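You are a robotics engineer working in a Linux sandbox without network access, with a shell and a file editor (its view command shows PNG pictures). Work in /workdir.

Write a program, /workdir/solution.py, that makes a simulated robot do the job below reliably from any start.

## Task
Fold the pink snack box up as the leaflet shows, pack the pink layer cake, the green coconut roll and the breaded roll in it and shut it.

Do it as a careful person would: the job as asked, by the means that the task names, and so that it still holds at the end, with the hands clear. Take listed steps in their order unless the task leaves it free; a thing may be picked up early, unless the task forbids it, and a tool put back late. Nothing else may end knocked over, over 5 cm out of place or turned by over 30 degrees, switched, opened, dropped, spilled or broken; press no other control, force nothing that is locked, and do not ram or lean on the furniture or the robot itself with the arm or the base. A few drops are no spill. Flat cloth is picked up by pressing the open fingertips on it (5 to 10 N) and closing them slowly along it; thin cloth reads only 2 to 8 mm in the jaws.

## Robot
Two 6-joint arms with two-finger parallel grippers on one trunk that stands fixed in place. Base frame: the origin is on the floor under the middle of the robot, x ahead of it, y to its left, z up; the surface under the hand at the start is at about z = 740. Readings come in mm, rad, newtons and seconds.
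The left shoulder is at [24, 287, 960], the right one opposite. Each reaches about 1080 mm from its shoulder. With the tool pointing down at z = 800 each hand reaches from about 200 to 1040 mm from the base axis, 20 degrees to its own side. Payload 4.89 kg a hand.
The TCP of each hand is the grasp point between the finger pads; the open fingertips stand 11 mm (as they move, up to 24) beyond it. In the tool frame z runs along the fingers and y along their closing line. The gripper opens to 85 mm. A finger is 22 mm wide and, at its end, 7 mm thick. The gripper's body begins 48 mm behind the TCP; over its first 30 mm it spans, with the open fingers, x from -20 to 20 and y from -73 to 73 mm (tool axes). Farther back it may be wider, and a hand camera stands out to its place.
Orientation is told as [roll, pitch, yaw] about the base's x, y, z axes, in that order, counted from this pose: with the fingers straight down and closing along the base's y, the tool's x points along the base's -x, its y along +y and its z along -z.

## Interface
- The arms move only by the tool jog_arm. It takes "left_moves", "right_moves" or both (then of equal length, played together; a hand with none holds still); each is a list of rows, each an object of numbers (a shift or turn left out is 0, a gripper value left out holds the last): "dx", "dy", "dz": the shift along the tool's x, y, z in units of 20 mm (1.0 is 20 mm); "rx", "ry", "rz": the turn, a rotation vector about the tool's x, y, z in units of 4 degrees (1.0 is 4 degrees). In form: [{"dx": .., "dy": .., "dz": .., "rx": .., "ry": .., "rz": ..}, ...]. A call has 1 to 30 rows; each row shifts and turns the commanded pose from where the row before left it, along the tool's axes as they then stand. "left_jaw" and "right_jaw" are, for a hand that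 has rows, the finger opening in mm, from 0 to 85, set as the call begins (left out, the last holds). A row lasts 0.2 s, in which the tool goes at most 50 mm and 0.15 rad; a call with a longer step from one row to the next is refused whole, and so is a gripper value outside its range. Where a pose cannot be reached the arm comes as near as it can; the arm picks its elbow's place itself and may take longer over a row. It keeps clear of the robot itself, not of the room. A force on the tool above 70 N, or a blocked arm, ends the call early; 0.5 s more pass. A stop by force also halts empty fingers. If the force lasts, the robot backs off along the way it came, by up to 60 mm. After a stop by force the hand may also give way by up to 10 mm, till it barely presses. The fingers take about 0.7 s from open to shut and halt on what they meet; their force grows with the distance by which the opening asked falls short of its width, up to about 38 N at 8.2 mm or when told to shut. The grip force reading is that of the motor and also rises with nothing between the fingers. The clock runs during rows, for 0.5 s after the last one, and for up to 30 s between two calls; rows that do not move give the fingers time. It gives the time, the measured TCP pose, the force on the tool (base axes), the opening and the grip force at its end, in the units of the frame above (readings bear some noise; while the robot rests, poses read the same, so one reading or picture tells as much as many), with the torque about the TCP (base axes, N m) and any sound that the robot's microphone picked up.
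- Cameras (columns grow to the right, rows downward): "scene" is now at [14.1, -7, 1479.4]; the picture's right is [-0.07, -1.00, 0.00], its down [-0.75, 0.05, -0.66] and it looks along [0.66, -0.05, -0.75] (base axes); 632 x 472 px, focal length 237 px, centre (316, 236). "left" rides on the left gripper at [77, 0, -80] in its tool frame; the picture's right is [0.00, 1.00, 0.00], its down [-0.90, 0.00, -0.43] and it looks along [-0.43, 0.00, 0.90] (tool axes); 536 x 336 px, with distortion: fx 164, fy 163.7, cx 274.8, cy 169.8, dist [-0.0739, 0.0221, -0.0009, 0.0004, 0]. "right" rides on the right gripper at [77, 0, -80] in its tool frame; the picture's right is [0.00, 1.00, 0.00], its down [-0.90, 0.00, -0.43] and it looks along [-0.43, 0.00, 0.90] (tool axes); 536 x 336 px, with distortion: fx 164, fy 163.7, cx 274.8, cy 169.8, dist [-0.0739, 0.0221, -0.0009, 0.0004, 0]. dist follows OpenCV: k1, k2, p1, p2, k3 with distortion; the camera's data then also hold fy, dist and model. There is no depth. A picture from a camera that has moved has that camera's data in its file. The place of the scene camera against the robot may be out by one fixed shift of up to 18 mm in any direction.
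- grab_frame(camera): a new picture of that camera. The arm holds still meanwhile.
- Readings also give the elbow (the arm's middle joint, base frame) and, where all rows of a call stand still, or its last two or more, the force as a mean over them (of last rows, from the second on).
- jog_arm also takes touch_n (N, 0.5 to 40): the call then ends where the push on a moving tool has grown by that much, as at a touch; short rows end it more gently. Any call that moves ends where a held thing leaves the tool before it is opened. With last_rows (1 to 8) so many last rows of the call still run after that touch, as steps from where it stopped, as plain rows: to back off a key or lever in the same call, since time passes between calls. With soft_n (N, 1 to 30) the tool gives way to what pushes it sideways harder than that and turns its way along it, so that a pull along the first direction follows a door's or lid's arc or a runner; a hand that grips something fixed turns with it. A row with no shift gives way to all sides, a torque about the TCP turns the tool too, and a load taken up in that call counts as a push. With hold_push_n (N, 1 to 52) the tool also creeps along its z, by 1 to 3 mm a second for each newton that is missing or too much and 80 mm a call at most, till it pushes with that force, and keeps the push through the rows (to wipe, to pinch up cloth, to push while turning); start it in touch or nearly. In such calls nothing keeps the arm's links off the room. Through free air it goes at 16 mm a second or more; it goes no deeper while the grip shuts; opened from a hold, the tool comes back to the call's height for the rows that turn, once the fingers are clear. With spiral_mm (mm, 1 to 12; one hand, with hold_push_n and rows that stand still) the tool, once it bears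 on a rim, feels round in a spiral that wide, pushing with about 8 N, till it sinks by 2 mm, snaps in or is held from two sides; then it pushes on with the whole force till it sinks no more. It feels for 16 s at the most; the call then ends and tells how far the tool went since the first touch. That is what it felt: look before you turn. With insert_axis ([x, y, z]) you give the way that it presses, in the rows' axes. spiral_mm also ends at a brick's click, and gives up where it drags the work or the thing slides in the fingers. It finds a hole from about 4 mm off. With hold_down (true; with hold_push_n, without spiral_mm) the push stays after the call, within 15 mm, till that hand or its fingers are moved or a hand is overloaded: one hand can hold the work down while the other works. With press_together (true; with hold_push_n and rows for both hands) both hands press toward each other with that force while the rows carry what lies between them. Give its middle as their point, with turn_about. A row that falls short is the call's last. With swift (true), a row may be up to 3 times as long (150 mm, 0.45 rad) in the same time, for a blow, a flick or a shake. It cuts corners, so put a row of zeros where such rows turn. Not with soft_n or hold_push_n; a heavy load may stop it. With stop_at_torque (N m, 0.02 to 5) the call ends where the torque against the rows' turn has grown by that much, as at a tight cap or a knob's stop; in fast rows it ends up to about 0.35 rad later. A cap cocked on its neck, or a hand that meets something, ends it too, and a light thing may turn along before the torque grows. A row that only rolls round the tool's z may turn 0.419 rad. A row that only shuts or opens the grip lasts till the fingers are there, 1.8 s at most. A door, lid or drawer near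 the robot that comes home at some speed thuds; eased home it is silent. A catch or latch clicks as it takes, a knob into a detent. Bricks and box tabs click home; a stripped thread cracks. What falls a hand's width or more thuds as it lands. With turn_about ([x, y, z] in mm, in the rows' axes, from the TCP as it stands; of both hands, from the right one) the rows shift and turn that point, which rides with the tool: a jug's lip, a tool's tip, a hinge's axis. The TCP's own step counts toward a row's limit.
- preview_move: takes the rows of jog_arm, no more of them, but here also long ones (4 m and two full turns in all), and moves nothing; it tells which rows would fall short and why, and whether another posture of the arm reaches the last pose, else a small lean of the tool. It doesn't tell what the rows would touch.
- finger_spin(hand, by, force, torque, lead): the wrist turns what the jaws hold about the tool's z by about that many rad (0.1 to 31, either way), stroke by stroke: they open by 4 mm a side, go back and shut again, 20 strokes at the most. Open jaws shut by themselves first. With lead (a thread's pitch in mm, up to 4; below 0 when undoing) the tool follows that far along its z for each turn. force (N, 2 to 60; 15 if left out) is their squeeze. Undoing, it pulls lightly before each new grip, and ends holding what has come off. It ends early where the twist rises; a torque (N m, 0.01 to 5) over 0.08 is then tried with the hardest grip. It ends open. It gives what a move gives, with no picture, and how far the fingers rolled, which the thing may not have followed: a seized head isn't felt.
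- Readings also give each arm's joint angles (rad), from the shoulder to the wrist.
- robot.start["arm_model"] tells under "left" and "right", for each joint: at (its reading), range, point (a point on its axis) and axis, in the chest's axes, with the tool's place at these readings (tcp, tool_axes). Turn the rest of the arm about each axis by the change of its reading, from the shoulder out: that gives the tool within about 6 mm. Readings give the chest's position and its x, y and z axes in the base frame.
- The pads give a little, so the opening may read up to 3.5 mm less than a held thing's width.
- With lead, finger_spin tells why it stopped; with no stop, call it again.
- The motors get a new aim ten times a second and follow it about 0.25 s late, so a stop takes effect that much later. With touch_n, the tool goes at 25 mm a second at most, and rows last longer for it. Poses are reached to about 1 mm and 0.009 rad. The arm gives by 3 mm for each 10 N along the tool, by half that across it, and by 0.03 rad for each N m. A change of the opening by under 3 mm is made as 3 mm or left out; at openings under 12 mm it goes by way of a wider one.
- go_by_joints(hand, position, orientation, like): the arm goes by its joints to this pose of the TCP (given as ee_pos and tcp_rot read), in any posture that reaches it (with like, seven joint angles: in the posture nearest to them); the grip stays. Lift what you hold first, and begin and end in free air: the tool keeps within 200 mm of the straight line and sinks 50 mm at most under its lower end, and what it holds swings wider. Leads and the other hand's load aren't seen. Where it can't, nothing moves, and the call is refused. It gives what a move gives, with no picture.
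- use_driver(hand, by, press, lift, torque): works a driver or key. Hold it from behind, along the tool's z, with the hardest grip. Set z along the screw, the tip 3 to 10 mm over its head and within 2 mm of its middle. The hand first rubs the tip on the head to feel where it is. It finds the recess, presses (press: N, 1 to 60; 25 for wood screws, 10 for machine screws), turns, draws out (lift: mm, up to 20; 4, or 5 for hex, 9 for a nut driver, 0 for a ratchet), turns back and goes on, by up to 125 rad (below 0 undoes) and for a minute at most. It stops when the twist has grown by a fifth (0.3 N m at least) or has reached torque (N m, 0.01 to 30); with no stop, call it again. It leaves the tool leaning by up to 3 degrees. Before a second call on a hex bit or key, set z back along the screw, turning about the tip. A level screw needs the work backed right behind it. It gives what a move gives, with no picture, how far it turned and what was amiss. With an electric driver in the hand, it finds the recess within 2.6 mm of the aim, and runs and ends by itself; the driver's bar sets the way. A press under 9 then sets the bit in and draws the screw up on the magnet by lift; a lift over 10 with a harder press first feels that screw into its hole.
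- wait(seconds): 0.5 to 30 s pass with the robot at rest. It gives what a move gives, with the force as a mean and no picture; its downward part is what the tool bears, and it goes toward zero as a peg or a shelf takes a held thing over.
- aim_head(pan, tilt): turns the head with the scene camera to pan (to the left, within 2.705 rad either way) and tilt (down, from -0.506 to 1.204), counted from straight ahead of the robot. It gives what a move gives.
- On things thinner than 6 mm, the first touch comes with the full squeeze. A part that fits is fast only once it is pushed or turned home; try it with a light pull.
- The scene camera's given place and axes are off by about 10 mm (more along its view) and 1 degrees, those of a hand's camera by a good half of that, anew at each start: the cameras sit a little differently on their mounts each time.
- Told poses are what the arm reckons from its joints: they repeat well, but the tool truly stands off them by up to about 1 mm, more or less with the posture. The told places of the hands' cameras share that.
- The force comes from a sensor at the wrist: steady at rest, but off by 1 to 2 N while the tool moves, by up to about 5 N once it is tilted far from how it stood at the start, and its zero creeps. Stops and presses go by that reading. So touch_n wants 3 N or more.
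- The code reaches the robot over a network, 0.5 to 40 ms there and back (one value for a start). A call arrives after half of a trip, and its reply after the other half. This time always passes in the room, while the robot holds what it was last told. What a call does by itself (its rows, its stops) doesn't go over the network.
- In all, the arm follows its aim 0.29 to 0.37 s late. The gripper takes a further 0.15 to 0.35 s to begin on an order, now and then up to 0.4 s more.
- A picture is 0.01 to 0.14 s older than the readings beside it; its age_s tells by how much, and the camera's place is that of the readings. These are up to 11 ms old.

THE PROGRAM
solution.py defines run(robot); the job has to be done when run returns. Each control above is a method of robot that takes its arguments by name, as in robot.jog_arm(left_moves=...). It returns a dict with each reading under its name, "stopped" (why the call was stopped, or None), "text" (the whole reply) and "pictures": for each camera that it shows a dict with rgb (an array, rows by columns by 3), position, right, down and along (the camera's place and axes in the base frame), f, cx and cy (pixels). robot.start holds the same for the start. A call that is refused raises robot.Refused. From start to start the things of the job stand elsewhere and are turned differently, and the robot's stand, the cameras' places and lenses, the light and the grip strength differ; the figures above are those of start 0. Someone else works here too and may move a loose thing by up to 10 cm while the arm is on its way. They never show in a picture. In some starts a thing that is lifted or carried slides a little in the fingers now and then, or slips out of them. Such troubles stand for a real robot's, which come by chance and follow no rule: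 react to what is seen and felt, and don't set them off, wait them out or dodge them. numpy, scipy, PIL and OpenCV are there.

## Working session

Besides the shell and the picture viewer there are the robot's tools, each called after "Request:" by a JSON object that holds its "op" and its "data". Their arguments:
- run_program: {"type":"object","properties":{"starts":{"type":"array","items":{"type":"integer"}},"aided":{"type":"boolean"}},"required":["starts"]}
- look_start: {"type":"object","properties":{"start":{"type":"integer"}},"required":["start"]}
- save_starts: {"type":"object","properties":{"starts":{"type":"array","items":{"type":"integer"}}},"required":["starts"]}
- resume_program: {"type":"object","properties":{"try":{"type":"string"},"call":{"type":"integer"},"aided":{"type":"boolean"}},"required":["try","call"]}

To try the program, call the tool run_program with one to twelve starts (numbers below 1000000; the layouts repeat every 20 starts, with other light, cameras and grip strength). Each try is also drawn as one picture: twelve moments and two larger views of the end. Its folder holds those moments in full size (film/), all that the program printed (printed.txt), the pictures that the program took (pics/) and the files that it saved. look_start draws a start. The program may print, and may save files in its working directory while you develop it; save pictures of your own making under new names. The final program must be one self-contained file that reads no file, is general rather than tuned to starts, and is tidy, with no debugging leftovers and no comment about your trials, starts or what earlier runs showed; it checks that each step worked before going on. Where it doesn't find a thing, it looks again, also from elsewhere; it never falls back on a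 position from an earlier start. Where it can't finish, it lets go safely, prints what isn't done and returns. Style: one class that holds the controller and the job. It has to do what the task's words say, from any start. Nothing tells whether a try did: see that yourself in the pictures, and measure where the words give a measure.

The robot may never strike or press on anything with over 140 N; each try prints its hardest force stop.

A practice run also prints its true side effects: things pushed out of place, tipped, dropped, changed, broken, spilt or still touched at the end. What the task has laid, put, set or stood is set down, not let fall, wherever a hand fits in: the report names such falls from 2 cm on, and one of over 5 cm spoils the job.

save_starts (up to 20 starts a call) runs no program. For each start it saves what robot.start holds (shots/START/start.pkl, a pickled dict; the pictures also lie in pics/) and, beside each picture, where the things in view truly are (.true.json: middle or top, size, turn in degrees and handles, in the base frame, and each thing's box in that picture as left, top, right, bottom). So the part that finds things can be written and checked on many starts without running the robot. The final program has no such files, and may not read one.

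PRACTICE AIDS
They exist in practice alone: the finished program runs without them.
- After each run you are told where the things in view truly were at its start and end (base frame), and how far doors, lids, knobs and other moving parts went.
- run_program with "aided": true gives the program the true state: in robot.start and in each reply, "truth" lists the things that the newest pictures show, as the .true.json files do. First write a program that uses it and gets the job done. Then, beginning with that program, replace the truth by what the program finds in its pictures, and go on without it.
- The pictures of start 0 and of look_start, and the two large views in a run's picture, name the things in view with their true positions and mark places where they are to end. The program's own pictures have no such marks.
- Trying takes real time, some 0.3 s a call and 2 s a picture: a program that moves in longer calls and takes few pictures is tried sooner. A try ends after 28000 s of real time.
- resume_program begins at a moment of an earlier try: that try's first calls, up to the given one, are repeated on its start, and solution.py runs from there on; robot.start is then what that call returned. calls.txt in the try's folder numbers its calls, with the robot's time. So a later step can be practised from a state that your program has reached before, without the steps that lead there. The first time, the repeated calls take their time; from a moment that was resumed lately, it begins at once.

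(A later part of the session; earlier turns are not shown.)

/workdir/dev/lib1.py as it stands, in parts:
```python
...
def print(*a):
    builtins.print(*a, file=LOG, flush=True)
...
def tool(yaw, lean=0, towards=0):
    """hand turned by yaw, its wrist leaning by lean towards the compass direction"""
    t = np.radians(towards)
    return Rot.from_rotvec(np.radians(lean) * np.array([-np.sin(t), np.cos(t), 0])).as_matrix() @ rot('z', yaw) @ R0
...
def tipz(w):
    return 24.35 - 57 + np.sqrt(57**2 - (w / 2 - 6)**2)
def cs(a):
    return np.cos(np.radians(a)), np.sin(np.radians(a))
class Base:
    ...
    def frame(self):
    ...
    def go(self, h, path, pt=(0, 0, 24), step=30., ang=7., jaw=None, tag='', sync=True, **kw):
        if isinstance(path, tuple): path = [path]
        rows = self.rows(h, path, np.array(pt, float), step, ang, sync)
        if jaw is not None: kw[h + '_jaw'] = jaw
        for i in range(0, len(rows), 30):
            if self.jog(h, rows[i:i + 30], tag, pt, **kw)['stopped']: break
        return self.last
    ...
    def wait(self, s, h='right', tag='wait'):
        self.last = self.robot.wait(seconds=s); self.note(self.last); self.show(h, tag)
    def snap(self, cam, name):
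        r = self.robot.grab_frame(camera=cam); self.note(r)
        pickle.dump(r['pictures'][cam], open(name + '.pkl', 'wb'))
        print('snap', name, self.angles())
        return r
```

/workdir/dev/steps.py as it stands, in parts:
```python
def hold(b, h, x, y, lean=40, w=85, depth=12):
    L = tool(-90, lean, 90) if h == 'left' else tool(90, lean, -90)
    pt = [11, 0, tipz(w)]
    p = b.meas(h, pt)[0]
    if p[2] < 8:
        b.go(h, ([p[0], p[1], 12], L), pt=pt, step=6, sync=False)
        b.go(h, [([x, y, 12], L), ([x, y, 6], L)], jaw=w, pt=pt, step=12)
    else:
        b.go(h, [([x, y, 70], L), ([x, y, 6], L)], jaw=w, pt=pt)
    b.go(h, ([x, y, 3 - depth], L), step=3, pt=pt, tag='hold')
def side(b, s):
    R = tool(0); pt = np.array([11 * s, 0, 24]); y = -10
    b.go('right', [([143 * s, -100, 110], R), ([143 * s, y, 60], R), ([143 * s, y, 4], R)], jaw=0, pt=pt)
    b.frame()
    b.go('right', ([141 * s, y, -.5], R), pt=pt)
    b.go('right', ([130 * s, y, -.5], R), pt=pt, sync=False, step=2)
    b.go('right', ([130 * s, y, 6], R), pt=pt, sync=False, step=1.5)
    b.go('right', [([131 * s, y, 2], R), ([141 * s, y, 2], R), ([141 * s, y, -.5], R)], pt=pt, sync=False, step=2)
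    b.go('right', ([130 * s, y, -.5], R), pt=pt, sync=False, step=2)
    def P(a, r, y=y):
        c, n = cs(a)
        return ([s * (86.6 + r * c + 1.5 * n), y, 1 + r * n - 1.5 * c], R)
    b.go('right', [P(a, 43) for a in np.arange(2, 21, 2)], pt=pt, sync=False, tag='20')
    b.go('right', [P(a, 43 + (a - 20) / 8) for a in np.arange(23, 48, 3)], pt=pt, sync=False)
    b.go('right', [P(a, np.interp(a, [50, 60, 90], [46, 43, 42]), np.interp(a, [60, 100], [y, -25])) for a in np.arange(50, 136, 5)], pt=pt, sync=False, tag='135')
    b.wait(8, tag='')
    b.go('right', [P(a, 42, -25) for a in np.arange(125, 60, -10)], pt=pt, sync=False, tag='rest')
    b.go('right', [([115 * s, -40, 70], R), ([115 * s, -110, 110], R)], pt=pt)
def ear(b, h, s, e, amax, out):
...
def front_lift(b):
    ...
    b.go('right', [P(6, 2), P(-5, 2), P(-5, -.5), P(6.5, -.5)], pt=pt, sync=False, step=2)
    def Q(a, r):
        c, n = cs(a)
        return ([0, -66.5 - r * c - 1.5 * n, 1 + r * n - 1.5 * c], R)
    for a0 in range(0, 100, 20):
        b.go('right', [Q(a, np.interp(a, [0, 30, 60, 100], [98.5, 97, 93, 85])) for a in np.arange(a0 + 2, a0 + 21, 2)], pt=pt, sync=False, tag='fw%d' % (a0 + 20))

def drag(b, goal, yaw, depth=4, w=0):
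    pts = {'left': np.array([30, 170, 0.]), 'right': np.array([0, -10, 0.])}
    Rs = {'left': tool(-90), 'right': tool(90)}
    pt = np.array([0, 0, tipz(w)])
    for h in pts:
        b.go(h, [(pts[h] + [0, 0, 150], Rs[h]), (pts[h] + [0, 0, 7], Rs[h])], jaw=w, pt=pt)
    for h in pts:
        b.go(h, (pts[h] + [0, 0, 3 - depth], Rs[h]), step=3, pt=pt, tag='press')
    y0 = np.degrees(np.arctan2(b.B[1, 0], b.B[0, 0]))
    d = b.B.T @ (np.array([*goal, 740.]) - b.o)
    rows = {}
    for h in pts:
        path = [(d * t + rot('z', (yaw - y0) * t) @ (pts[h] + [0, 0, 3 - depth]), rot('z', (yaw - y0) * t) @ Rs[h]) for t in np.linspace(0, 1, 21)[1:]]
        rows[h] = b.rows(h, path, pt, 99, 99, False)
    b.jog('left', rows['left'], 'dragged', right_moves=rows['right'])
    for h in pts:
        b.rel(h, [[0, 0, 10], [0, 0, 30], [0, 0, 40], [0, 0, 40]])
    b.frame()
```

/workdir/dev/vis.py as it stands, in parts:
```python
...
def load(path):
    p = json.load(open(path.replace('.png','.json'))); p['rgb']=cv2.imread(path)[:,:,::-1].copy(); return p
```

Request:
{"op": "run_program", "data": {"starts": [19], "aided": true}}

```text
start 19: the program ran to its end; ended at 163 s after 60 calls; force stops 0; side effects: kue box is still touched; kue box inner is still touched; picture: runs/017_start19/film.png
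truly, at the start (base frame, mm): pink snack box middle [595.0, 20.0, 741.0], turned 2.0 degrees; pink layer cake middle [575.0, -220.0, 754.0], turned -97.0 degrees; pink snack box inside top [595.0, 21.0, 743.0], turned 2.0 degrees; green coconut roll middle [650.0, -224.0, 755.0], turned -93.0 degrees; breaded roll middle [725.0, -228.0, 755.0], turned -89.0 degrees; pink snack box back wall middle [591.0, 111.0, 741.0], turned to -0.0 degrees (shut 90.0, open 0.0); pink snack box left back ear middle [480.0, 106.0, 741.0], turned to 0.0 degrees (shut 90.0, open 0.0); pink snack box lid middle [588.0, 198.0, 741.0], turned to -0.0 degrees (shut 90.0, open 0.0); steel cake dish middle [650.0, -224.0, 744.0], turned -93.0 degrees; pink snack box left lid wing middle [487.0, 196.0, 741.0], turned to 0.0 degrees (shut 90.0, open 0.0); pink snack box left side middle [483.0, 15.0, 741.0], turned to -0.0 degrees (shut 90.0, open 0.0); square bamboo tray middle [638.0, -480.0, 751.0], turned -90.0 degrees; pink snack box right back ear middle [703.0, 115.0, 741.0], turned to 0.0 degrees (shut 90.0, open 0.0); pink snack box lid flap middle [584.0, 280.0, 741.0], turned to 0.0 degrees (shut 90.0, open 0.0); pink snack box right lid wing middle [688.0, 205.0, 741.0], turned to 0.0 degrees (shut 90.0, open 0.0); pink snack box inner wall middle [601.0, -128.0, 741.0], turned to -0.0 degrees (shut 90.0, open 0.0)
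truly, at the end (base frame, mm): pink snack box middle [621.0, 66.0, 741.0], turned -4.0 degrees; pink layer cake middle [575.0, -220.0, 754.0], turned -97.0 degrees; pink snack box inside top [621.0, 68.0, 743.0], turned -4.0 degrees; green coconut roll middle [650.0, -224.0, 755.0], turned -93.0 degrees; breaded roll middle [725.0, -228.0, 755.0], turned -89.0 degrees; pink snack box inner wall middle [616.0, 2.0, 813.0], turned to 12.1 degrees (shut 90.0, open 0.0); pink snack box wall top middle [615.0, -16.0, 792.0], turned to 49.6 degrees (shut 90.0, open 0.0); pink snack box back wall middle [628.0, 158.0, 741.0], turned to 0.0 degrees (shut 90.0, open 0.0); pink snack box front wall middle [615.0, -9.0, 765.0], turned to 69.8 degrees (shut 90.0, open 0.0); pink snack box left side middle [527.0, 73.0, 765.0], turned to 72.4 degrees (shut 90.0, open 0.0); pink snack box right side middle [714.0, 59.0, 766.0], turned to 74.0 degrees (shut 90.0, open 0.0); pink snack box left front ear middle [550.0, 6.0, 774.0], turned to 84.4 degrees (shut 90.0, open 0.0); pink snack box right front ear middle [681.0, -4.0, 774.0], turned to 84.9 degrees (shut 90.0, open 0.0); pink snack box left back ear middle [534.0, 164.0, 765.0], turned to 0.0 degrees (shut 90.0, open 0.0); pink snack box right back ear middle [721.0, 150.0, 766.0], turned to 0.0 degrees (shut 90.0, open 0.0); pink snack box lid middle [635.0, 244.0, 742.0], turned to -0.0 degrees (shut 90.0, open 0.0)
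truly, parts that move: pink snack box back wall turns from 90 (shut) to 0 (open) degrees: -0 at the start, -0 to -0 on the way, 0 at the end; pink snack box left back ear turns from 90 (shut) to 0 (open) degrees: 0 at the start, 0 to 0 on the way, 0 at the end; pink snack box lid turns from 90 (shut) to 0 (open) degrees: -0 at the start, -0 to -0 on the way, -0 at the end; pink snack box left lid wing turns from 90 (shut) to 0 (open) degrees: 0 at the start, 0 to 0 on the way, 0 at the end; pink snack box left side turns from 90 (shut) to 0 (open) degrees: -0 at the start, -0 to 129.9 on the way, 72.4 at the end; pink snack box right back ear turns from 90 (shut) to 0 (open) degrees: 0 at the start, 0 to 0 on the way, 0 at the end; pink snack box lid flap turns from 90 (shut) to 0 (open) degrees: 0 at the start, 0 to 0 on the way, 0 at the end; pink snack box right lid wing turns from 90 (shut) to 0 (open) degrees: 0 at the start, 0 to 0 on the way, 0 at the end
```

```bash
cd /workdir && dev/pr
```

```text
/workdir/runs/017_start19
9.9 press l [ 30.1 169.9 2.3] Fl [-1.9 0.8 7.3] Fr [-0.1 0.2 0.3] w 0.0 box [595, 20, 742.0] 2.0 0 
11.1 press r [ -0.4 -10.8 2.9] Fl [-1.5 0.3 7.1] Fr [-1.1 -0.6 6.1] w 0.0 box [595, 20, 741.0] 2.0 0 
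15.7 dragged l [ 76.8 212.6 2. ] Fl [-1.9 -2.6 6.4] Fr [-1.3 -2.1 8.2] w 0.0 box [616, 63, 741.0] -4.0 0 
24.9 hold l [-25. 14.5 1.6] Fl [-6.3 -1.4 29.3] Fr [-0. 0.4 0.2] w 85.7 box [616, 63, 741.0] -4.0 0 
39.5 20 r [133.5 -10.4 15.2] Fl [-7.4 -1.3 30.4] Fr [13.6 1.7 0.6] w 0.0 RS=19.1 box [616, 63, 741.0] -5.0 0 
46.1 135 r [ 58.6 -25.3 32.5] Fl [-6.5 -1.4 29.4] Fr [ 1.8 -0.4 1.3] w 0.0 RS=133.5 box [616, 63, 741.0] -5.0 0 
56.7 rest r [106.4 -25.1 38.5] Fl [-5.9 -0.9 30.2] Fr [-0.3 0.2 0.1] w 0.0 RS=78.8 box [616, 63, 741.0] -5.0 0 
64.0 hold l [22.7 15.6 1.4] Fl [-5.5 1.3 28.8] Fr [-0.3 0.4 0. ] w 85.7 RS=73.6 box [616, 63, 741.0] -5.0 0 
79.2 20 r [-131.9 -10. 12.7] Fl [ 0.2 0.1 27.5] Fr [-9.4 -0.5 -1.5] w 0.0 LS=16.4 RS=73.6 box [619, 63, 741.0] -4.0 0 
85.8 135 r [-59.3 -25.6 32.8] Fl [-0.1 0.1 27.4] Fr [-3.1 1.2 2.7] w 0.0 LS=129.9 RS=73.6 box [619, 63, 741.0] -4.0 0 
96.4 rest r [-106.8 -25.2 38.4] Fl [-0.2 -0.5 27.4] Fr [-0. 0.3 -0.1] w 0.0 LS=76.4 RS=73.6 box [619, 63, 741.0] -4.0 0 
102.5 hold l [ 0.5 14.6 1.6] Fl [-7.8 -4.3 30.3] Fr [-0.4 0.5 0. ] w 85.7 LS=76.4 RS=73.6 box [619, 64, 741.0] -4.0 0 
111.9 earmax r [-57.2 -40.5 14.4] Fl [-5.7 -3.8 30. ] Fr [-0. -0.7 0. ] w 0.0 LS=72.8 RS=73.6 LFE=145.2 box [620, 64, 741.0] -4.0 0 
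120.9 earrest r [-55.4 -82.5 90.4] Fl [-5.1 -3.1 29.6] Fr [-0.3 0.4 -0.1] w 0.0 LS=72.4 RS=73.6 LFE=84.4 box [620, 64, 741.0] -4.0 0 
129.6 earmax r [ 57.2 -40.1 13.8] Fl [-4.5 -3.6 29.5] Fr [-0.8 -0.1 0.3] w 0.0 LS=72.4 RS=74.9 LFE=84.4 RFE=146.0 box [620, 64, 741.0] -4.0 0 
138.5 earrest r [ 55.9 -82.4 89.9] Fl [-4. -3.3 29. ] Fr [-0.6 0.4 -0.2] w 0.0 LS=72.4 RS=74.0 LFE=84.4 RFE=84.9 box [620, 64, 741.0] -4.0 0 
152.1 fw20 r [ 0.6 -161.9 32.3] Fl [-2.4 3.4 28.4] Fr [-0.6 -9.3 2.1] w 0.0 LS=72.4 RS=74.0 LFE=84.4 RFE=84.9 FW=6.8 WT=12.4 IW=11.8 box [621, 66, 741.0] -4.0 0 
154.7 fw40 r [ 0.4 -141.6 61.1] Fl [-2.8 3.5 28.7] Fr [-1.1 -4.3 1. ] w 0.0 LS=72.4 RS=74.0 LFE=84.4 RFE=84.9 FW=17.3 WT=28.6 IW=14.4 box [621, 66, 741.0] -4.0 0 
157.3 fw60 r [ 0.1 -114.9 80.3] Fl [-2.7 3. 28.7] Fr [ 0.3 -2.8 1.6] w 0.0 LS=72.4 RS=74.0 LFE=84.4 RFE=84.9 FW=32.1 WT=38.3 IW=14.3 box [621, 66, 741.0] -4.0 0 
159.9 fw80 r [ 0. -83. 88.] Fl [-2.8 3.1 28.6] Fr [-0.1 -2. 2.1] w 0.0 LS=72.4 RS=74.0 LFE=84.4 RFE=84.9 FW=50.4 WT=45.1 IW=13.1 box [621, 66, 741.0] -4.0 0 
162.6 fw100 r [ 0. -52.7 85.1] Fl [-2.8 2.6 28.6] Fr [ 0.3 -1.4 2.6] w 0.0 LS=72.4 RS=74.0 LFE=84.4 RFE=84.9 FW=69.8 WT=49.6 IW=12.1 box [621, 66, 741.0] -4.0 0 
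```

```bash
cd /workdir && cat >> dev/steps.py <<'EOF'
def roll(b):
    w = 40
    def G(y, z, lean): return ([0, y, z], tool(0, lean, -90))
    pt = lambda w: np.array([0, -w / 2, tipz(w)])
    b.go('right', [([0, -110, 80], tool(90)), ([0, -160, 100], tool(90)), ([0, -190, 100], tool(60))], step=15, tag='rest')
    b.go('right', [G(-185, 80, 20), G(-175, 35, 45)], pt=pt(w), jaw=w, tag='ready')
    b.frame()
    b.go('right', [G(-125, 25, 45), G(-100, 28, 45)], pt=pt(w), step=8, tag='a')
    b.go('right', [G(-80, 35, 45)], pt=pt(w), step=5, tag='b')
    b.go('right', [G(-68, 37, 45)], pt=pt(w), step=5, tag='c')
    b.go('right', [G(-67, 37, 22)], pt=pt(w), ang=4, tag='d', sync=False)
    b.snap('right', 'd')
    b.go('right', [G(-67, 37, 0)], pt=pt(w), ang=4, tag='e', sync=False)
    b.snap('right', 'e')
    b.go('right', [G(-67, 25, 0)], pt=pt(30), step=3, jaw=30, tag='f', sync=False)
    b.go('right', [G(-67, 18, 0)], pt=pt(22), step=2, jaw=22, tag='g', sync=False)
    b.snap('right', 'g')
    b.go('right', [G(-67.5, 15, 0)], pt=pt(15), step=2, jaw=15, tag='h', sync=False)
    r = b.go('right', [G(-68, 15, 0)], pt=pt(9), step=2, jaw=9, tag='i', sync=False)
    print(r['text'][:300], r['text'][-300:])
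    b.wait(1)
    b.snap('right', 'i')
    b.go('right', [G(-78, 15, 0)], pt=pt(30), step=2, jaw=30, tag='j', sync=False)
    b.go('right', [G(-78, 80, 0)], pt=pt(30), tag='k', sync=False)
    b.snap('right', 'k')
EOF
cat dev/lib1.py dev/steps.py > solution.py; cat >> solution.py <<'EOF'
def run(robot):
    b = Base(robot)
    roll(b)
EOF
cat > dev/mont <<'EOF'
#!/usr/bin/env python3
import sys, glob, pickle, cv2, numpy as np, os
d = sorted(glob.glob('/workdir/runs/*'))[-int(os.environ.get('N', 1))]
fs = [d + '/' + n + '.pkl' for n in sys.argv[1:]] or sorted(glob.glob(d + '/*.pkl'), key=os.path.getmtime)
ims = [cv2.resize(pickle.load(open(f, 'rb'))['rgb'], (536, 336)) for f in fs]
for im, f in zip(ims, fs): cv2.putText(im, os.path.basename(f)[:-4], (5, 15), 0, .5, (255, 255, 0))
k = 2 if len(ims) <= 4 else 3
while len(ims) % k: ims.append(ims[0] * 0)
cv2.imwrite('/workdir/v/a.png', np.vstack([np.hstack(ims[i:i + k]) for i in range(0, len(ims), k)])[:, :, ::-1])
EOF
chmod +x dev/mont
```

```text
(no output)
```

Request:
{"op": "resume_program", "data": {"try": "017_start19", "call": 60, "aided": true}}

```text
start 19: the program ran to its end; ended at 194 s after 19 calls; force stops 0; side effects: kue box is still touched; kue box inner is still touched; picture: runs/018_start19/film.png
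truly, at the start (base frame, mm): pink snack box middle [595.0, 20.0, 741.0], turned 2.0 degrees; pink layer cake middle [575.0, -220.0, 754.0], turned -97.0 degrees; pink snack box inside top [595.0, 21.0, 743.0], turned 2.0 degrees; green coconut roll middle [650.0, -224.0, 755.0], turned -93.0 degrees; breaded roll middle [725.0, -228.0, 755.0], turned -89.0 degrees; pink snack box back wall middle [591.0, 111.0, 741.0], turned to -0.0 degrees (shut 90.0, open 0.0); pink snack box left back ear middle [480.0, 106.0, 741.0], turned to 0.0 degrees (shut 90.0, open 0.0); pink snack box lid middle [588.0, 198.0, 741.0], turned to -0.0 degrees (shut 90.0, open 0.0); steel cake dish middle [650.0, -224.0, 744.0], turned -93.0 degrees; pink snack box left lid wing middle [487.0, 196.0, 741.0], turned to 0.0 degrees (shut 90.0, open 0.0); pink snack box left side middle [483.0, 15.0, 741.0], turned to -0.0 degrees (shut 90.0, open 0.0); square bamboo tray middle [638.0, -480.0, 751.0], turned -90.0 degrees; pink snack box right back ear middle [703.0, 115.0, 741.0], turned to 0.0 degrees (shut 90.0, open 0.0); pink snack box lid flap middle [584.0, 280.0, 741.0], turned to 0.0 degrees (shut 90.0, open 0.0); pink snack box right lid wing middle [688.0, 205.0, 741.0], turned to 0.0 degrees (shut 90.0, open 0.0); pink snack box inner wall middle [601.0, -128.0, 741.0], turned to -0.0 degrees (shut 90.0, open 0.0)
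truly, at the end (base frame, mm): pink snack box middle [622.0, 67.0, 741.0], turned -4.0 degrees; pink layer cake middle [575.0, -220.0, 754.0], turned -97.0 degrees; pink snack box inside top [622.0, 69.0, 743.0], turned -4.0 degrees; green coconut roll middle [650.0, -224.0, 755.0], turned -93.0 degrees; breaded roll middle [725.0, -228.0, 755.0], turned -89.0 degrees; pink snack box inner wall middle [618.0, 15.0, 812.0], turned to 2.6 degrees (shut 90.0, open 0.0); pink snack box wall top middle [616.0, -6.0, 793.0], turned to 56.8 degrees (shut 90.0, open 0.0); pink snack box front wall middle [616.0, -4.0, 766.0], turned to 79.7 degrees (shut 90.0, open 0.0); pink snack box back wall middle [629.0, 158.0, 741.0], turned to 0.0 degrees (shut 90.0, open 0.0); pink snack box left side middle [529.0, 74.0, 766.0], turned to 76.5 degrees (shut 90.0, open 0.0); pink snack box left front ear middle [553.0, 8.0, 773.0], turned to 88.3 degrees (shut 90.0, open 0.0); pink snack box right front ear middle [679.0, -3.0, 772.0], turned to 87.1 degrees (shut 90.0, open 0.0); pink snack box right side middle [713.0, 60.0, 766.0], turned to 79.0 degrees (shut 90.0, open 0.0); pink snack box left back ear middle [537.0, 165.0, 766.0], turned to 0.0 degrees (shut 90.0, open 0.0); pink snack box right back ear middle [720.0, 151.0, 766.0], turned to 0.0 degrees (shut 90.0, open 0.0); pink snack box lid middle [635.0, 245.0, 741.0], turned to 0.0 degrees (shut 90.0, open 0.0)
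truly, parts that move: pink snack box back wall turns from 90 (shut) to 0 (open) degrees: -0 at the start, -0 to -0 on the way, 0 at the end; pink snack box left back ear turns from 90 (shut) to 0 (open) degrees: 0 at the start, 0 to 0 on the way, 0 at the end; pink snack box lid turns from 90 (shut) to 0 (open) degrees: -0 at the start, -0 to -0 on the way, 0 at the end; pink snack box left lid wing turns from 90 (shut) to 0 (open) degrees: 0 at the start, 0 to 0 on the way, 0 at the end; pink snack box left side turns from 90 (shut) to 0 (open) degrees: -0 at the start, -0 to 129.9 on the way, 76.5 at the end; pink snack box right back ear turns from 90 (shut) to 0 (open) degrees: 0 at the start, 0 to 0 on the way, 0 at the end; pink snack box lid flap turns from 90 (shut) to 0 (open) degrees: 0 at the start, 0 to 0 on the way, 0 at the end; pink snack box right lid wing turns from 90 (shut) to 0 (open) degrees: 0 at the start, 0 to 0 on the way, 0 at the end
```

```bash
cd /workdir && dev/pr 1 400; dev/mont
```

```text
/workdir/runs/018_start19
165.6 rest r [ 0.6 -190.7 98.4] Fl [-2.8 2.4 28.6] Fr [-0.1 0.4 -0.2] w 0.0 LS=72.4 RS=74.0 LFE=84.4 RFE=84.9 FW=31.8 WT=23.8 IW=1.2 box [621, 66, 741.0] -4.0 0 
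168.9 ready r [ -0.7 -174.5 35.3] Fl [-3.3 3.3 28.9] Fr [ 0.8 -2.6 0.6] w 40.1 LS=72.4 RS=74.0 LFE=84.4 RFE=84.9 FW=31.8 WT=23.8 IW=1.2 box [621, 66, 741.0] -4.0 0 
171.7 a r [ -0.3 -100.3 29.2] Fl [-2.5 2.5 28.7] Fr [ 1.1 -4.9 2.8] w 40.1 LS=72.4 RS=74.0 LFE=87.0 RFE=87.2 FW=82.8 WT=33.0 IW=2.8 box [621, 66, 741.0] -4.0 0 
173.3 b r [ -0.3 -79.9 34.4] Fl [-2.7 2.5 28.5] Fr [-0.1 -5.1 1.8] w 40.9 LS=72.6 RS=74.1 LFE=106.2 RFE=108.2 FW=94.9 WT=31.0 IW=2.5 box [621, 66, 741.0] -4.0 0 
174.6 c r [ 0.4 -68.3 36.8] Fl [-2.9 3. 29.3] Fr [ 0.9 -5.3 1.9] w 42.0 LS=72.5 RS=73.4 LFE=107.8 RFE=109.3 FW=95.2 WT=33.6 IW=2.5 box [621, 66, 741.0] -4.0 0 
177.0 d r [ 0.5 -66.5 38.4] Fl [-2.6 2.7 28.7] Fr [-0.2 -3.8 4.8] w 42.8 LS=72.8 RS=72.8 LFE=113.6 RFE=113.6 FW=95.8 WT=46.4 IW=6.1 box [621, 66, 741.0] -4.0 0 
snap d LS=72.8 RS=72.8 LFE=113.6 RFE=113.6 FW=95.8 WT=46.4 IW=6.1 box [621, 66, 741.0] -4.0 0
178.9 e r [ 0.8 -67. 38.9] Fl [-2.5 2.3 28.1] Fr [-0.7 -4.3 5.6] w 43.1 LS=71.4 RS=72.0 LFE=124.2 RFE=125.7 FW=98.1 WT=50.6 IW=8.7 box [621, 66, 741.0] -4.0 0 
snap e LS=71.4 RS=72.0 LFE=124.2 RFE=125.8 FW=98.1 WT=50.6 IW=8.7 box [621, 66, 741.0] -4.0 0
180.6 f r [ 1.2 -65.6 36.5] Fl [-1.7 2.7 28. ] Fr [-3.7 -1.5 24.6] w 42.8 LS=71.4 RS=72.2 LFE=119.2 RFE=118.4 FW=93.0 WT=54.7 IW=12.0 box [621, 66, 741.0] -4.0 0 
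182.0 g r [ 1.5 -64.1 28.3] Fl [-1.9 2.5 28.1] Fr [-3.6 2.3 21.4] w 46.0 LS=75.1 RS=76.0 LFE=119.4 RFE=117.8 FW=88.1 WT=64.5 IW=14.7 box [621, 66, 741.0] -4.0 0 
snap g LS=75.1 RS=76.0 LFE=119.4 RFE=117.8 FW=88.1 WT=64.5 IW=14.7 box [621, 66, 741.0] -4.0 0
183.3 h r [ 1. -64.3 24. ] Fl [-2.3 2.3 28.3] Fr [-2.5 2.6 19.6] w 47.1 LS=78.1 RS=79.0 LFE=117.6 RFE=115.1 FW=83.0 WT=72.7 IW=14.8 box [621, 66, 741.0] -4.0 0 
184.3 i r [ 1.3 -65.5 23.5] Fl [-2.3 2.5 28.2] Fr [-1.7 2.6 17.8] w 47.1 LS=79.5 RS=80.4 LFE=113.7 RFE=110.8 FW=78.3 WT=77.5 IW=14.8 box [621, 66, 741.0] -4.0 0 
time_s: 184.3
left_ee_pos: [619.8, 78.9, 757.1]
left_tcp_rot: [-0.002, -0.7, -1.649]
left_force: [-2.1, 2.7, 28.2]
left_wrist_torque: [0.28, 0.15, 0.07]
left_gripper_width: 85.7
left_finger_force: 1.6
left_joint angles: [0.089, 0.731, 0, 1.864, 2.602, 0.871, -1.559]
left_elbow: [342, 387.9, 1276 t_joint angles: [0.459, 0.73, 0, 1.531, 2.271, 1.573, 0.532]
right_elbow: [311.1, -288, 1277.1]
right joints allow a turn about the tool's z of: [2.443, -3.491]
chest position: [-0.8, 0.1, 960.1]
chest axes: [[1, 0, 0.001], [0, 1, 0.0], [-0.001, 0, 1.0]]
head pan, tilt: [-0.202, 0.876]
185.8 wait r [ 1.3 -61.3 23.7] Fl [-2.1 2.4 28.1] Fr [-1.5 1.7 17.7] w 47.1 LS=79.7 RS=80.6 LFE=113.6 RFE=110.6 FW=77.9 WT=78.0 IW=14.8 box [621, 66, 741.0] -4.0 0 
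snap i LS=79.7 RS=80.6 LFE=113.6 RFE=110.6 FW=77.9 WT=78.0 IW=14.8 box [621, 66, 741.0] -4.0 0
192.3 j r [ 1.5 -77.1 23.9] Fl [-1.9 2.3 28.2] Fr [-2.9 -0.2 19.5] w 47.1 LS=80.9 RS=81.7 LFE=113.2 RFE=110.0 FW=77.1 WT=81.7 IW=12.1 box [621, 66, 741.0] -4.0 0 
193.9 k r [ -0.1 -77.9 77.9] Fl [-0. 0.2 4.3] Fr [-0.4 -0.2 -0.1] w 30.8 LS=76.5 RS=79.0 LFE=88.0 RFE=87.0 FW=79.5 WT=56.8 IW=2.6 box [622, 67, 741.0] -4.0 0 stopped in row 3 (right hand): the held thing left the tool; the comma 
snap k LS=76.5 RS=79.0 LFE=88.2 RFE=87.0 FW=79.7 WT=56.8 IW=2.6 box [622, 67, 741.0] -4.0 0
```

View /workdir/v/a.png

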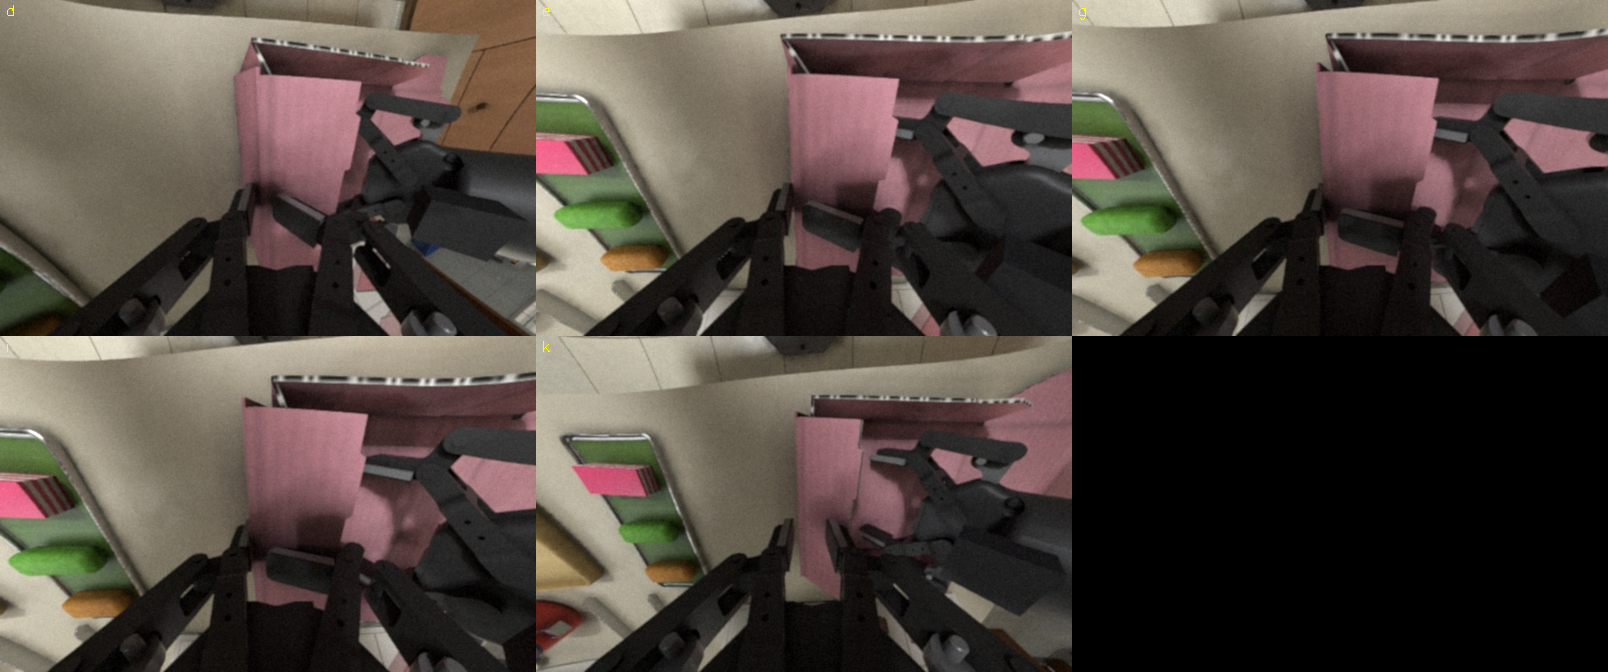

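```bash
cd /workdir && python3 - <<'EOF'
s=open('dev/steps.py').read()
s=s.replace("for a in np.arange(50, 136, 5)], pt=pt, sync=False, tag='135')","for a in np.arange(50, amax + 1, 5)], pt=pt, sync=False, tag='max')").replace("def side(b, s):","def side(b, s, amax=160):").replace("np.arange(125, 60, -10)","np.arange(amax - 10, 70, -10)").replace("[([115 * s, -40, 70], R), ([115 * s, -110, 110], R)]","[([100 * s, -25, 70], R), ([100 * s, -110, 110], R)]")
s=s.replace("lean=40, w=85, depth=12","lean=40, w=0, depth=12").replace("y = -10\n","y = 0\n")
i=s.index("    def Q(a, r):"); j=s.index("def drag")
s=s[:i]+'''    def Q(a, r):
        c, n = cs(a)
        return ([0, -66.5 - r * c - 1.5 * n, 1 + r * n - 1.5 * c], R)
    b.go('right', [Q(a, np.interp(a, [0, 30, 60, 100], [98.5, 97, 93, 85])) for a in np.arange(2, 61, 2)], pt=pt, sync=False, tag='fw60')
    b.go('right', [Q(a, np.interp(a, [0, 30, 60, 100], [98.5, 97, 93, 85])) for a in np.arange(65, 101, 5)], pt=pt, sync=False, tag='fw100')
'''+s[j:]
i=s.index("def roll(b)")
s=s[:i]+'''def roll(b):
    R = tool(90); pt = np.array([-11, 0, 24])
    def P(phi, rho, fw=84):
        c, n = cs(phi); C, N = cs(fw)
        return [0, -66.5 - 50 * C + rho * c, 1.5 + 50 * N + rho * n]
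    b.frame()
    for phi in (45, 30, 15, 5):
        b.go('right', (P(phi, 42), R), pt=pt, step=3, tag='phi%d' % phi)
    b.snap('right', 'a')
'''
open('dev/steps.py','w').write(s)
EOF
cat dev/lib1.py dev/steps.py > solution.py; cat >> solution.py <<'EOF'
def run(robot):
    b = Base(robot)
    drag(b, (615, 70), 0)
    b.go('right', ([0, -130, 130], tool(45)))
    hold(b, 'left', 0, 15)
    side(b, 1)
    side(b, -1)
    ear(b, 'right', -1, -1, 145, 0)
    ear(b, 'right', 1, -1, 145, 0)
    front_lift(b)
    roll(b)
EOF
```

```text
(no output)
```

Request:
{"op": "run_program", "data": {"starts": [19], "aided": true}}

```text
start 19: the program ran to its end; ended at 158 s after 56 calls; force stops 0; side effects: kue box is still touched; kue box inner is still touched; picture: runs/019_start19/film.png
truly, at the start (base frame, mm): pink snack box middle [595.0, 20.0, 741.0], turned 2.0 degrees; pink layer cake middle [575.0, -220.0, 754.0], turned -97.0 degrees; pink snack box inside top [595.0, 21.0, 743.0], turned 2.0 degrees; green coconut roll middle [650.0, -224.0, 755.0], turned -93.0 degrees; breaded roll middle [725.0, -228.0, 755.0], turned -89.0 degrees; pink snack box back wall middle [591.0, 111.0, 741.0], turned to -0.0 degrees (shut 90.0, open 0.0); pink snack box left back ear middle [480.0, 106.0, 741.0], turned to 0.0 degrees (shut 90.0, open 0.0); pink snack box lid middle [588.0, 198.0, 741.0], turned to -0.0 degrees (shut 90.0, open 0.0); steel cake dish middle [650.0, -224.0, 744.0], turned -93.0 degrees; pink snack box left lid wing middle [487.0, 196.0, 741.0], turned to 0.0 degrees (shut 90.0, open 0.0); pink snack box left side middle [483.0, 15.0, 741.0], turned to -0.0 degrees (shut 90.0, open 0.0); square bamboo tray middle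 [638.0, -480.0, 751.0], turned -90.0 degrees; pink snack box right back ear middle [703.0, 115.0, 741.0], turned to 0.0 degrees (shut 90.0, open 0.0); pink snack box lid flap middle [584.0, 280.0, 741.0], turned to 0.0 degrees (shut 90.0, open 0.0); pink snack box right lid wing middle [688.0, 205.0, 741.0], turned to 0.0 degrees (shut 90.0, open 0.0); pink snack box inner wall middle [601.0, -128.0, 741.0], turned to -0.0 degrees (shut 90.0, open 0.0)
truly, at the end (base frame, mm): pink snack box middle [620.0, 66.0, 741.0], turned 1.0 degrees; pink layer cake middle [575.0, -220.0, 754.0], turned -97.0 degrees; pink snack box inside top [620.0, 67.0, 743.0], turned 1.0 degrees; green coconut roll middle [650.0, -224.0, 755.0], turned -93.0 degrees; breaded roll middle [725.0, -228.0, 755.0], turned -89.0 degrees; pink snack box inner wall middle [620.0, 31.0, 795.0], turned to 33.0 degrees (shut 90.0, open 0.0); pink snack box wall top middle [620.0, 3.0, 793.0], turned to 55.7 degrees (shut 90.0, open 0.0); pink snack box front wall middle [621.0, 0.0, 767.0], turned to 91.2 degrees (shut 90.0, open 0.0); pink snack box back wall middle [619.0, 158.0, 741.0], turned to 0.0 degrees (shut 90.0, open 0.0); pink snack box right front ear middle [681.0, 8.0, 770.0], turned to 98.6 degrees (shut 90.0, open 0.0); pink snack box left front ear middle [560.0, 6.0, 770.0], turned to 98.3 degrees (shut 90.0, open 0.0); pink snack box left side middle [530.0, 65.0, 767.0], turned to 83.3 degrees (shut 90.0, open 0.0); pink snack box right side middle [709.0, 67.0, 767.0], turned to 83.3 degrees (shut 90.0, open 0.0); pink snack box left back ear middle [516.0, 152.0, 765.0], turned to -28.9 degrees (shut 90.0, open 0.0); pink snack box right back ear middle [722.0, 154.0, 765.0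], turned to -29.9 degrees (shut 90.0, open 0.0); pink snack box lid middle [618.0, 244.0, 741.0], turned to -0.0 degrees (shut 90.0, open 0.0)
truly, parts that move: pink snack box back wall turns from 90 (shut) to 0 (open) degrees: -0 at the start, -0 to -0 on the way, 0 at the end; pink snack box left back ear turns from 90 (shut) to 0 (open) degrees: 0 at the start, -55.1 to 0.1 on the way, -28.9 at the end; pink snack box lid turns from 90 (shut) to 0 (open) degrees: -0 at the start, -0 to -0 on the way, -0 at the end; pink snack box left lid wing turns from 90 (shut) to 0 (open) degrees: 0 at the start, 0 to 0 on the way, 0 at the end; pink snack box left side turns from 90 (shut) to 0 (open) degrees: -0 at the start, -0 to 153.6 on the way, 83.3 at the end; pink snack box right back ear turns from 90 (shut) to 0 (open) degrees: 0 at the start, -57.8 to 0 on the way, -29.9 at the end; pink snack box lid flap turns from 90 (shut) to 0 (open) degrees: 0 at the start, 0 to 0 on the way, 0 at the end; pink snack box right lid wing turns from 90 (shut) to 0 (open) degrees: 0 at the start, 0 to 0 on the way, 0 at the end
```

```bash
cd /workdir && dev/pr
```

```text
/workdir/runs/019_start19
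9.9 press l [ 30.1 169.9 2.3] Fl [-1.9 0.8 7.3] Fr [-0.1 0.2 0.3] w 0.0 box [595, 20, 742.0] 2.0 0 
11.1 press r [ -0.4 -10.8 2.9] Fl [-1.5 0.3 7.1] Fr [-1.1 -0.6 6.1] w 0.0 box [595, 20, 741.0] 2.0 0 
15.7 dragged l [ 59.4 216.8 2. ] Fl [-1.9 -2.3 7. ] Fr [-1.8 -3.2 8.9] w 0.0 box [615, 63, 741.0] 0.0 0 
24.9 hold l [ 0.1 15. 1.9] Fl [-10.1 1. 30.6] Fr [-0.4 0.4 0. ] w 0.0 box [616, 63, 741.0] 0.0 0 
40.3 20 r [132.9 -0.9 16.8] Fl [-10.4 -0.2 31. ] Fr [14.8 2.5 1.2] w 0.0 RS=21.1 box [616, 63, 741.0] 0.0 0 
47.9 max r [ 52.1 -24.9 25.7] Fl [-8.9 -0.1 30.1] Fr [ 8. 0.2 14.9] w 0.0 RS=146.1 RBE=-23.9 RFE=-24.0 box [616, 63, 741.0] 0.0 0 
59.5 rest r [ 94.8 -24.8 43.2] Fl [-7.6 -0.2 30. ] Fr [-0.5 0.6 -0.2] w 0.0 RS=90.9 RBE=-29.9 RFE=-29.9 box [616, 63, 741.0] 0.0 0 
76.1 20 r [-131.6 -0.1 13.4] Fl [ 2.1 0.6 27.4] Fr [-9.5 0.2 -1.4] w 0.0 LS=17.2 RS=90.8 RBE=-29.9 RFE=-29.9 box [620, 64, 741.0] 0.0 0 
83.7 max r [-49.6 -24.4 24.2] Fl [ 2.8 0. 26.9] Fr [-11. -1.1 16.5] w 0.0 LS=147.2 RS=90.8 LBE=-26.8 RBE=-29.9 LFE=-26.9 RFE=-29.9 box [620, 64, 741.0] 0.0 0 
94.5 rest r [-95.2 -24.9 43. ] Fl [ 1.9 0.5 27.8] Fr [-0.3 0.5 -0.3] w 0.0 LS=90.6 RS=90.8 LBE=-28.9 RBE=-29.9 LFE=-28.9 RFE=-29.9 box [620, 64, 741.0] 0.0 0 
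105.8 earmax r [-51.9 -43.6 13.6] Fl [ 2.7 1.3 27.6] Fr [-0.1 -0.5 0. ] w 0.0 LS=86.2 RS=90.8 LBE=-28.9 RBE=-29.9 LFE=142.4 RFE=-29.9 box [620, 64, 741.0] 0.0 0 
114.7 earrest r [-53.5 -83.2 90.7] Fl [ 2.1 1.3 28.2] Fr [-0.4 0.3 0.1] w 0.0 LS=83.2 RS=90.8 LBE=-28.9 RBE=-29.9 LFE=83.0 RFE=-29.9 box [620, 64, 741.0] 1.0 0 
123.4 earmax r [ 52.5 -43.3 13.6] Fl [ 1.5 1.2 28.7] Fr [-0.8 -0.1 0.5] w 0.0 LS=83.2 RS=86.9 LBE=-28.9 RBE=-29.9 LFE=83.0 RFE=141.9 box [620, 64, 741.0] 0.0 0 
132.3 earrest r [ 53.1 -83.1 90.5] Fl [ 1.6 1.3 27.9] Fr [-0.5 0.1 -0.2] w 0.0 LS=83.2 RS=83.7 LBE=-28.9 RBE=-29.9 LFE=83.0 RFE=82.6 box [620, 64, 741.0] 0.0 0 
149.7 fw60 r [ 0.4 -115. 81.2] Fl [ 0.1 5.4 27.8] Fr [-0.8 -3.1 1.3] w 0.0 LS=83.2 RS=83.7 LBE=-28.9 RBE=-29.9 LFE=83.0 RFE=82.6 FW=34.0 WT=35.9 IW=14.2 box [620, 66, 741.0] 1.0 0 
151.9 fw100 r [ -0. -52.9 85.8] Fl [ 0.1 5.7 27.9] Fr [-0.2 -1. 2.5] w 0.0 LS=83.0 RS=83.1 LBE=-28.9 RBE=-29.9 LFE=87.7 RFE=87.7 FW=79.5 WT=36.0 IW=9.4 box [620, 66, 741.0] 1.0 0 
153.5 phi45 r [ 0.1 -42.6 80.1] Fl [-0.3 5.4 28.2] Fr [-0.7 -2.4 1.8] w 0.0 LS=83.0 RS=83.1 LBE=-28.9 RBE=-29.9 LFE=93.5 RFE=93.4 FW=90.8 WT=34.3 IW=7.8 box [620, 66, 741.0] 1.0 0 
154.9 phi30 r [ -0. -35.1 72.5] Fl [-0.1 5.6 28.1] Fr [-1.1 -2.9 2.1] w 0.0 LS=82.9 RS=83.0 LBE=-28.9 RBE=-29.9 LFE=97.8 RFE=98.0 FW=91.2 WT=47.5 IW=10.9 box [620, 66, 741.0] 1.0 0 
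156.3 phi15 r [ -0.2 -30.8 64.2] Fl [ 0.4 5.4 28. ] Fr [-1.2 -3.2 5.2] w 0.0 LS=83.0 RS=83.0 LBE=-28.9 RBE=-29.9 LFE=99.1 RFE=99.4 FW=91.4 WT=58.2 IW=14.7 box [620, 66, 741.0] 1.0 0 
157.8 phi5 r [ 0.7 -29.3 56.5] Fl [ 0.6 5.3 27.6] Fr [-3.4 -2.4 9.2] w 0.0 LS=83.3 RS=83.3 LBE=-28.9 RBE=-29.9 LFE=98.3 RFE=98.6 FW=91.2 WT=55.6 IW=33.0 box [620, 66, 741.0] 1.0 0 
snap a LS=83.3 RS=83.3 LBE=-28.9 RBE=-29.9 LFE=98.3 RFE=98.6 FW=91.2 WT=55.7 IW=33.0 box [620, 66, 741.0] 1.0 0
```

```bash
cd /workdir && python3 -c "
import pickle,cv2,numpy as np
im=pickle.load(open('runs/019_start19/a.pkl','rb'))['rgb']
ims=[cv2.resize(im,None,fx=1.5,fy=1.5,interpolation=cv2.INTER_CUBIC)]
for i in (0,1,2):
    p=pickle.load(open('runs/002_start0/blank%d.pkl'%i,'rb'));print(p['position'])
    ims.append(cv2.resize(p['rgb'],None,fx=1.5,fy=1.5,interpolation=cv2.INTER_CUBIC))
cv2.imwrite('v/a.png',np.vstack([np.hstack(ims[:2]),np.hstack(ims[2:])])[:,:,::-1])
"; ls runs/00[3-9]*/*.pkl | wc -l
```

```text
[556.8 300.8 890. ]
[676.8 301.4 889. ]
[556.3 180.5 889. ]
25
```

View /workdir/v/a.png

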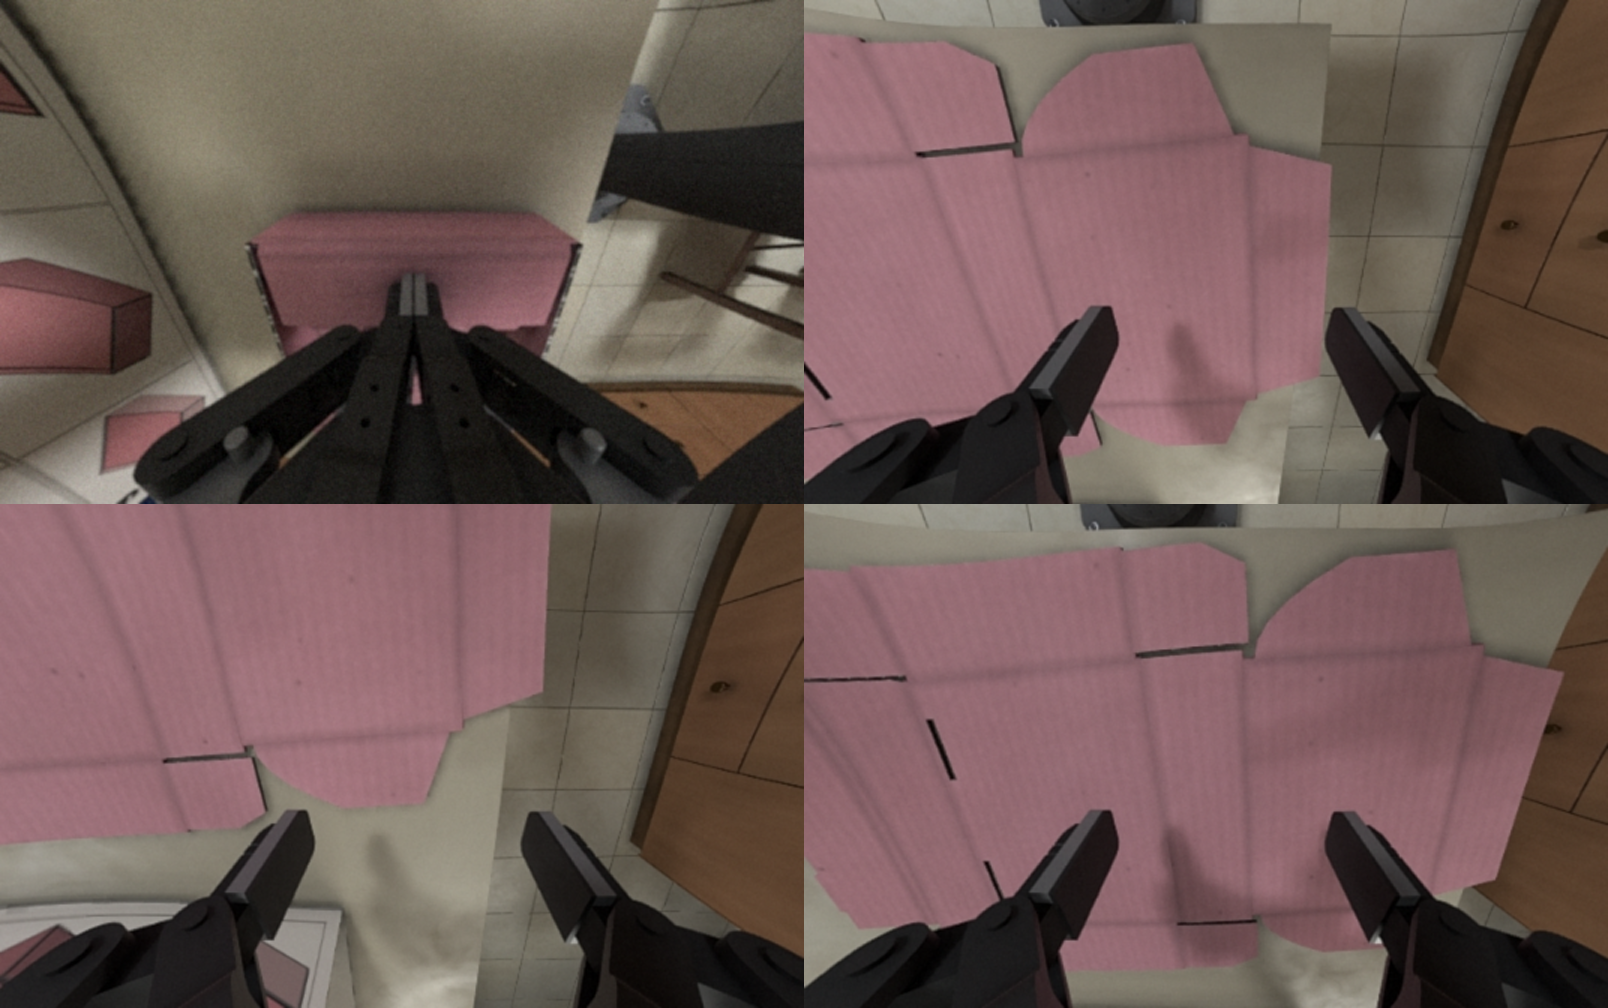

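```bash
cd /workdir && cat >> dev/steps.py <<'EOF'
def pinch(b):
    R = tool(0)
    pt = lambda w: np.array([0, w / 2, tipz(w)])
    b.go('right', ([0, -38, 53], tool(90)), step=3, tag='down')
    b.go('right', ([0, -34, 52], R), ang=6, sync=False, tag='spun')
    for w in (12, 24, 36, 46):
        b.go('right', ([0, -38, 52], R), pt=pt(max(0, w - 12)), step=3, sync=False)
        b.go('right', ([0, -32, 52], R), pt=pt(w), step=3, sync=False, jaw=w, tag='open')
    for y, z in ((-32, 46), (-33, 40), (-35, 34)):
        b.go('right', ([0, y, z], R), pt=pt(46), step=2, sync=False, tag='press')
    for w, z in ((36, 32), (30, 27), (24, 22), (18, 19), (13, 17), (9, 17), (5, 17)):
        r = b.go('right', ([0, -68 + max(w, 10) / 2 + w / 2, z], R), pt=pt(w), step=2, sync=False, jaw=w, tag='pinch')
        print([l for l in r['text'].split('\n') if 'ound' in l or 'lick' in l], set(r) - set(b.robot.start))
    b.wait(1)
    b.snap('right', 'i')
    b.go('right', ([0, -63, 17], R), step=2, jaw=30, tag='j', sync=False)
    b.go('right', ([0, -63, 80], R), tag='k', sync=False)
    b.snap('right', 'k')
EOF
cat dev/lib1.py dev/steps.py > solution.py; cat >> solution.py <<'EOF'
def run(robot):
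    b = Base(robot)
    pinch(b)
EOF
```

```text
(no output)
```

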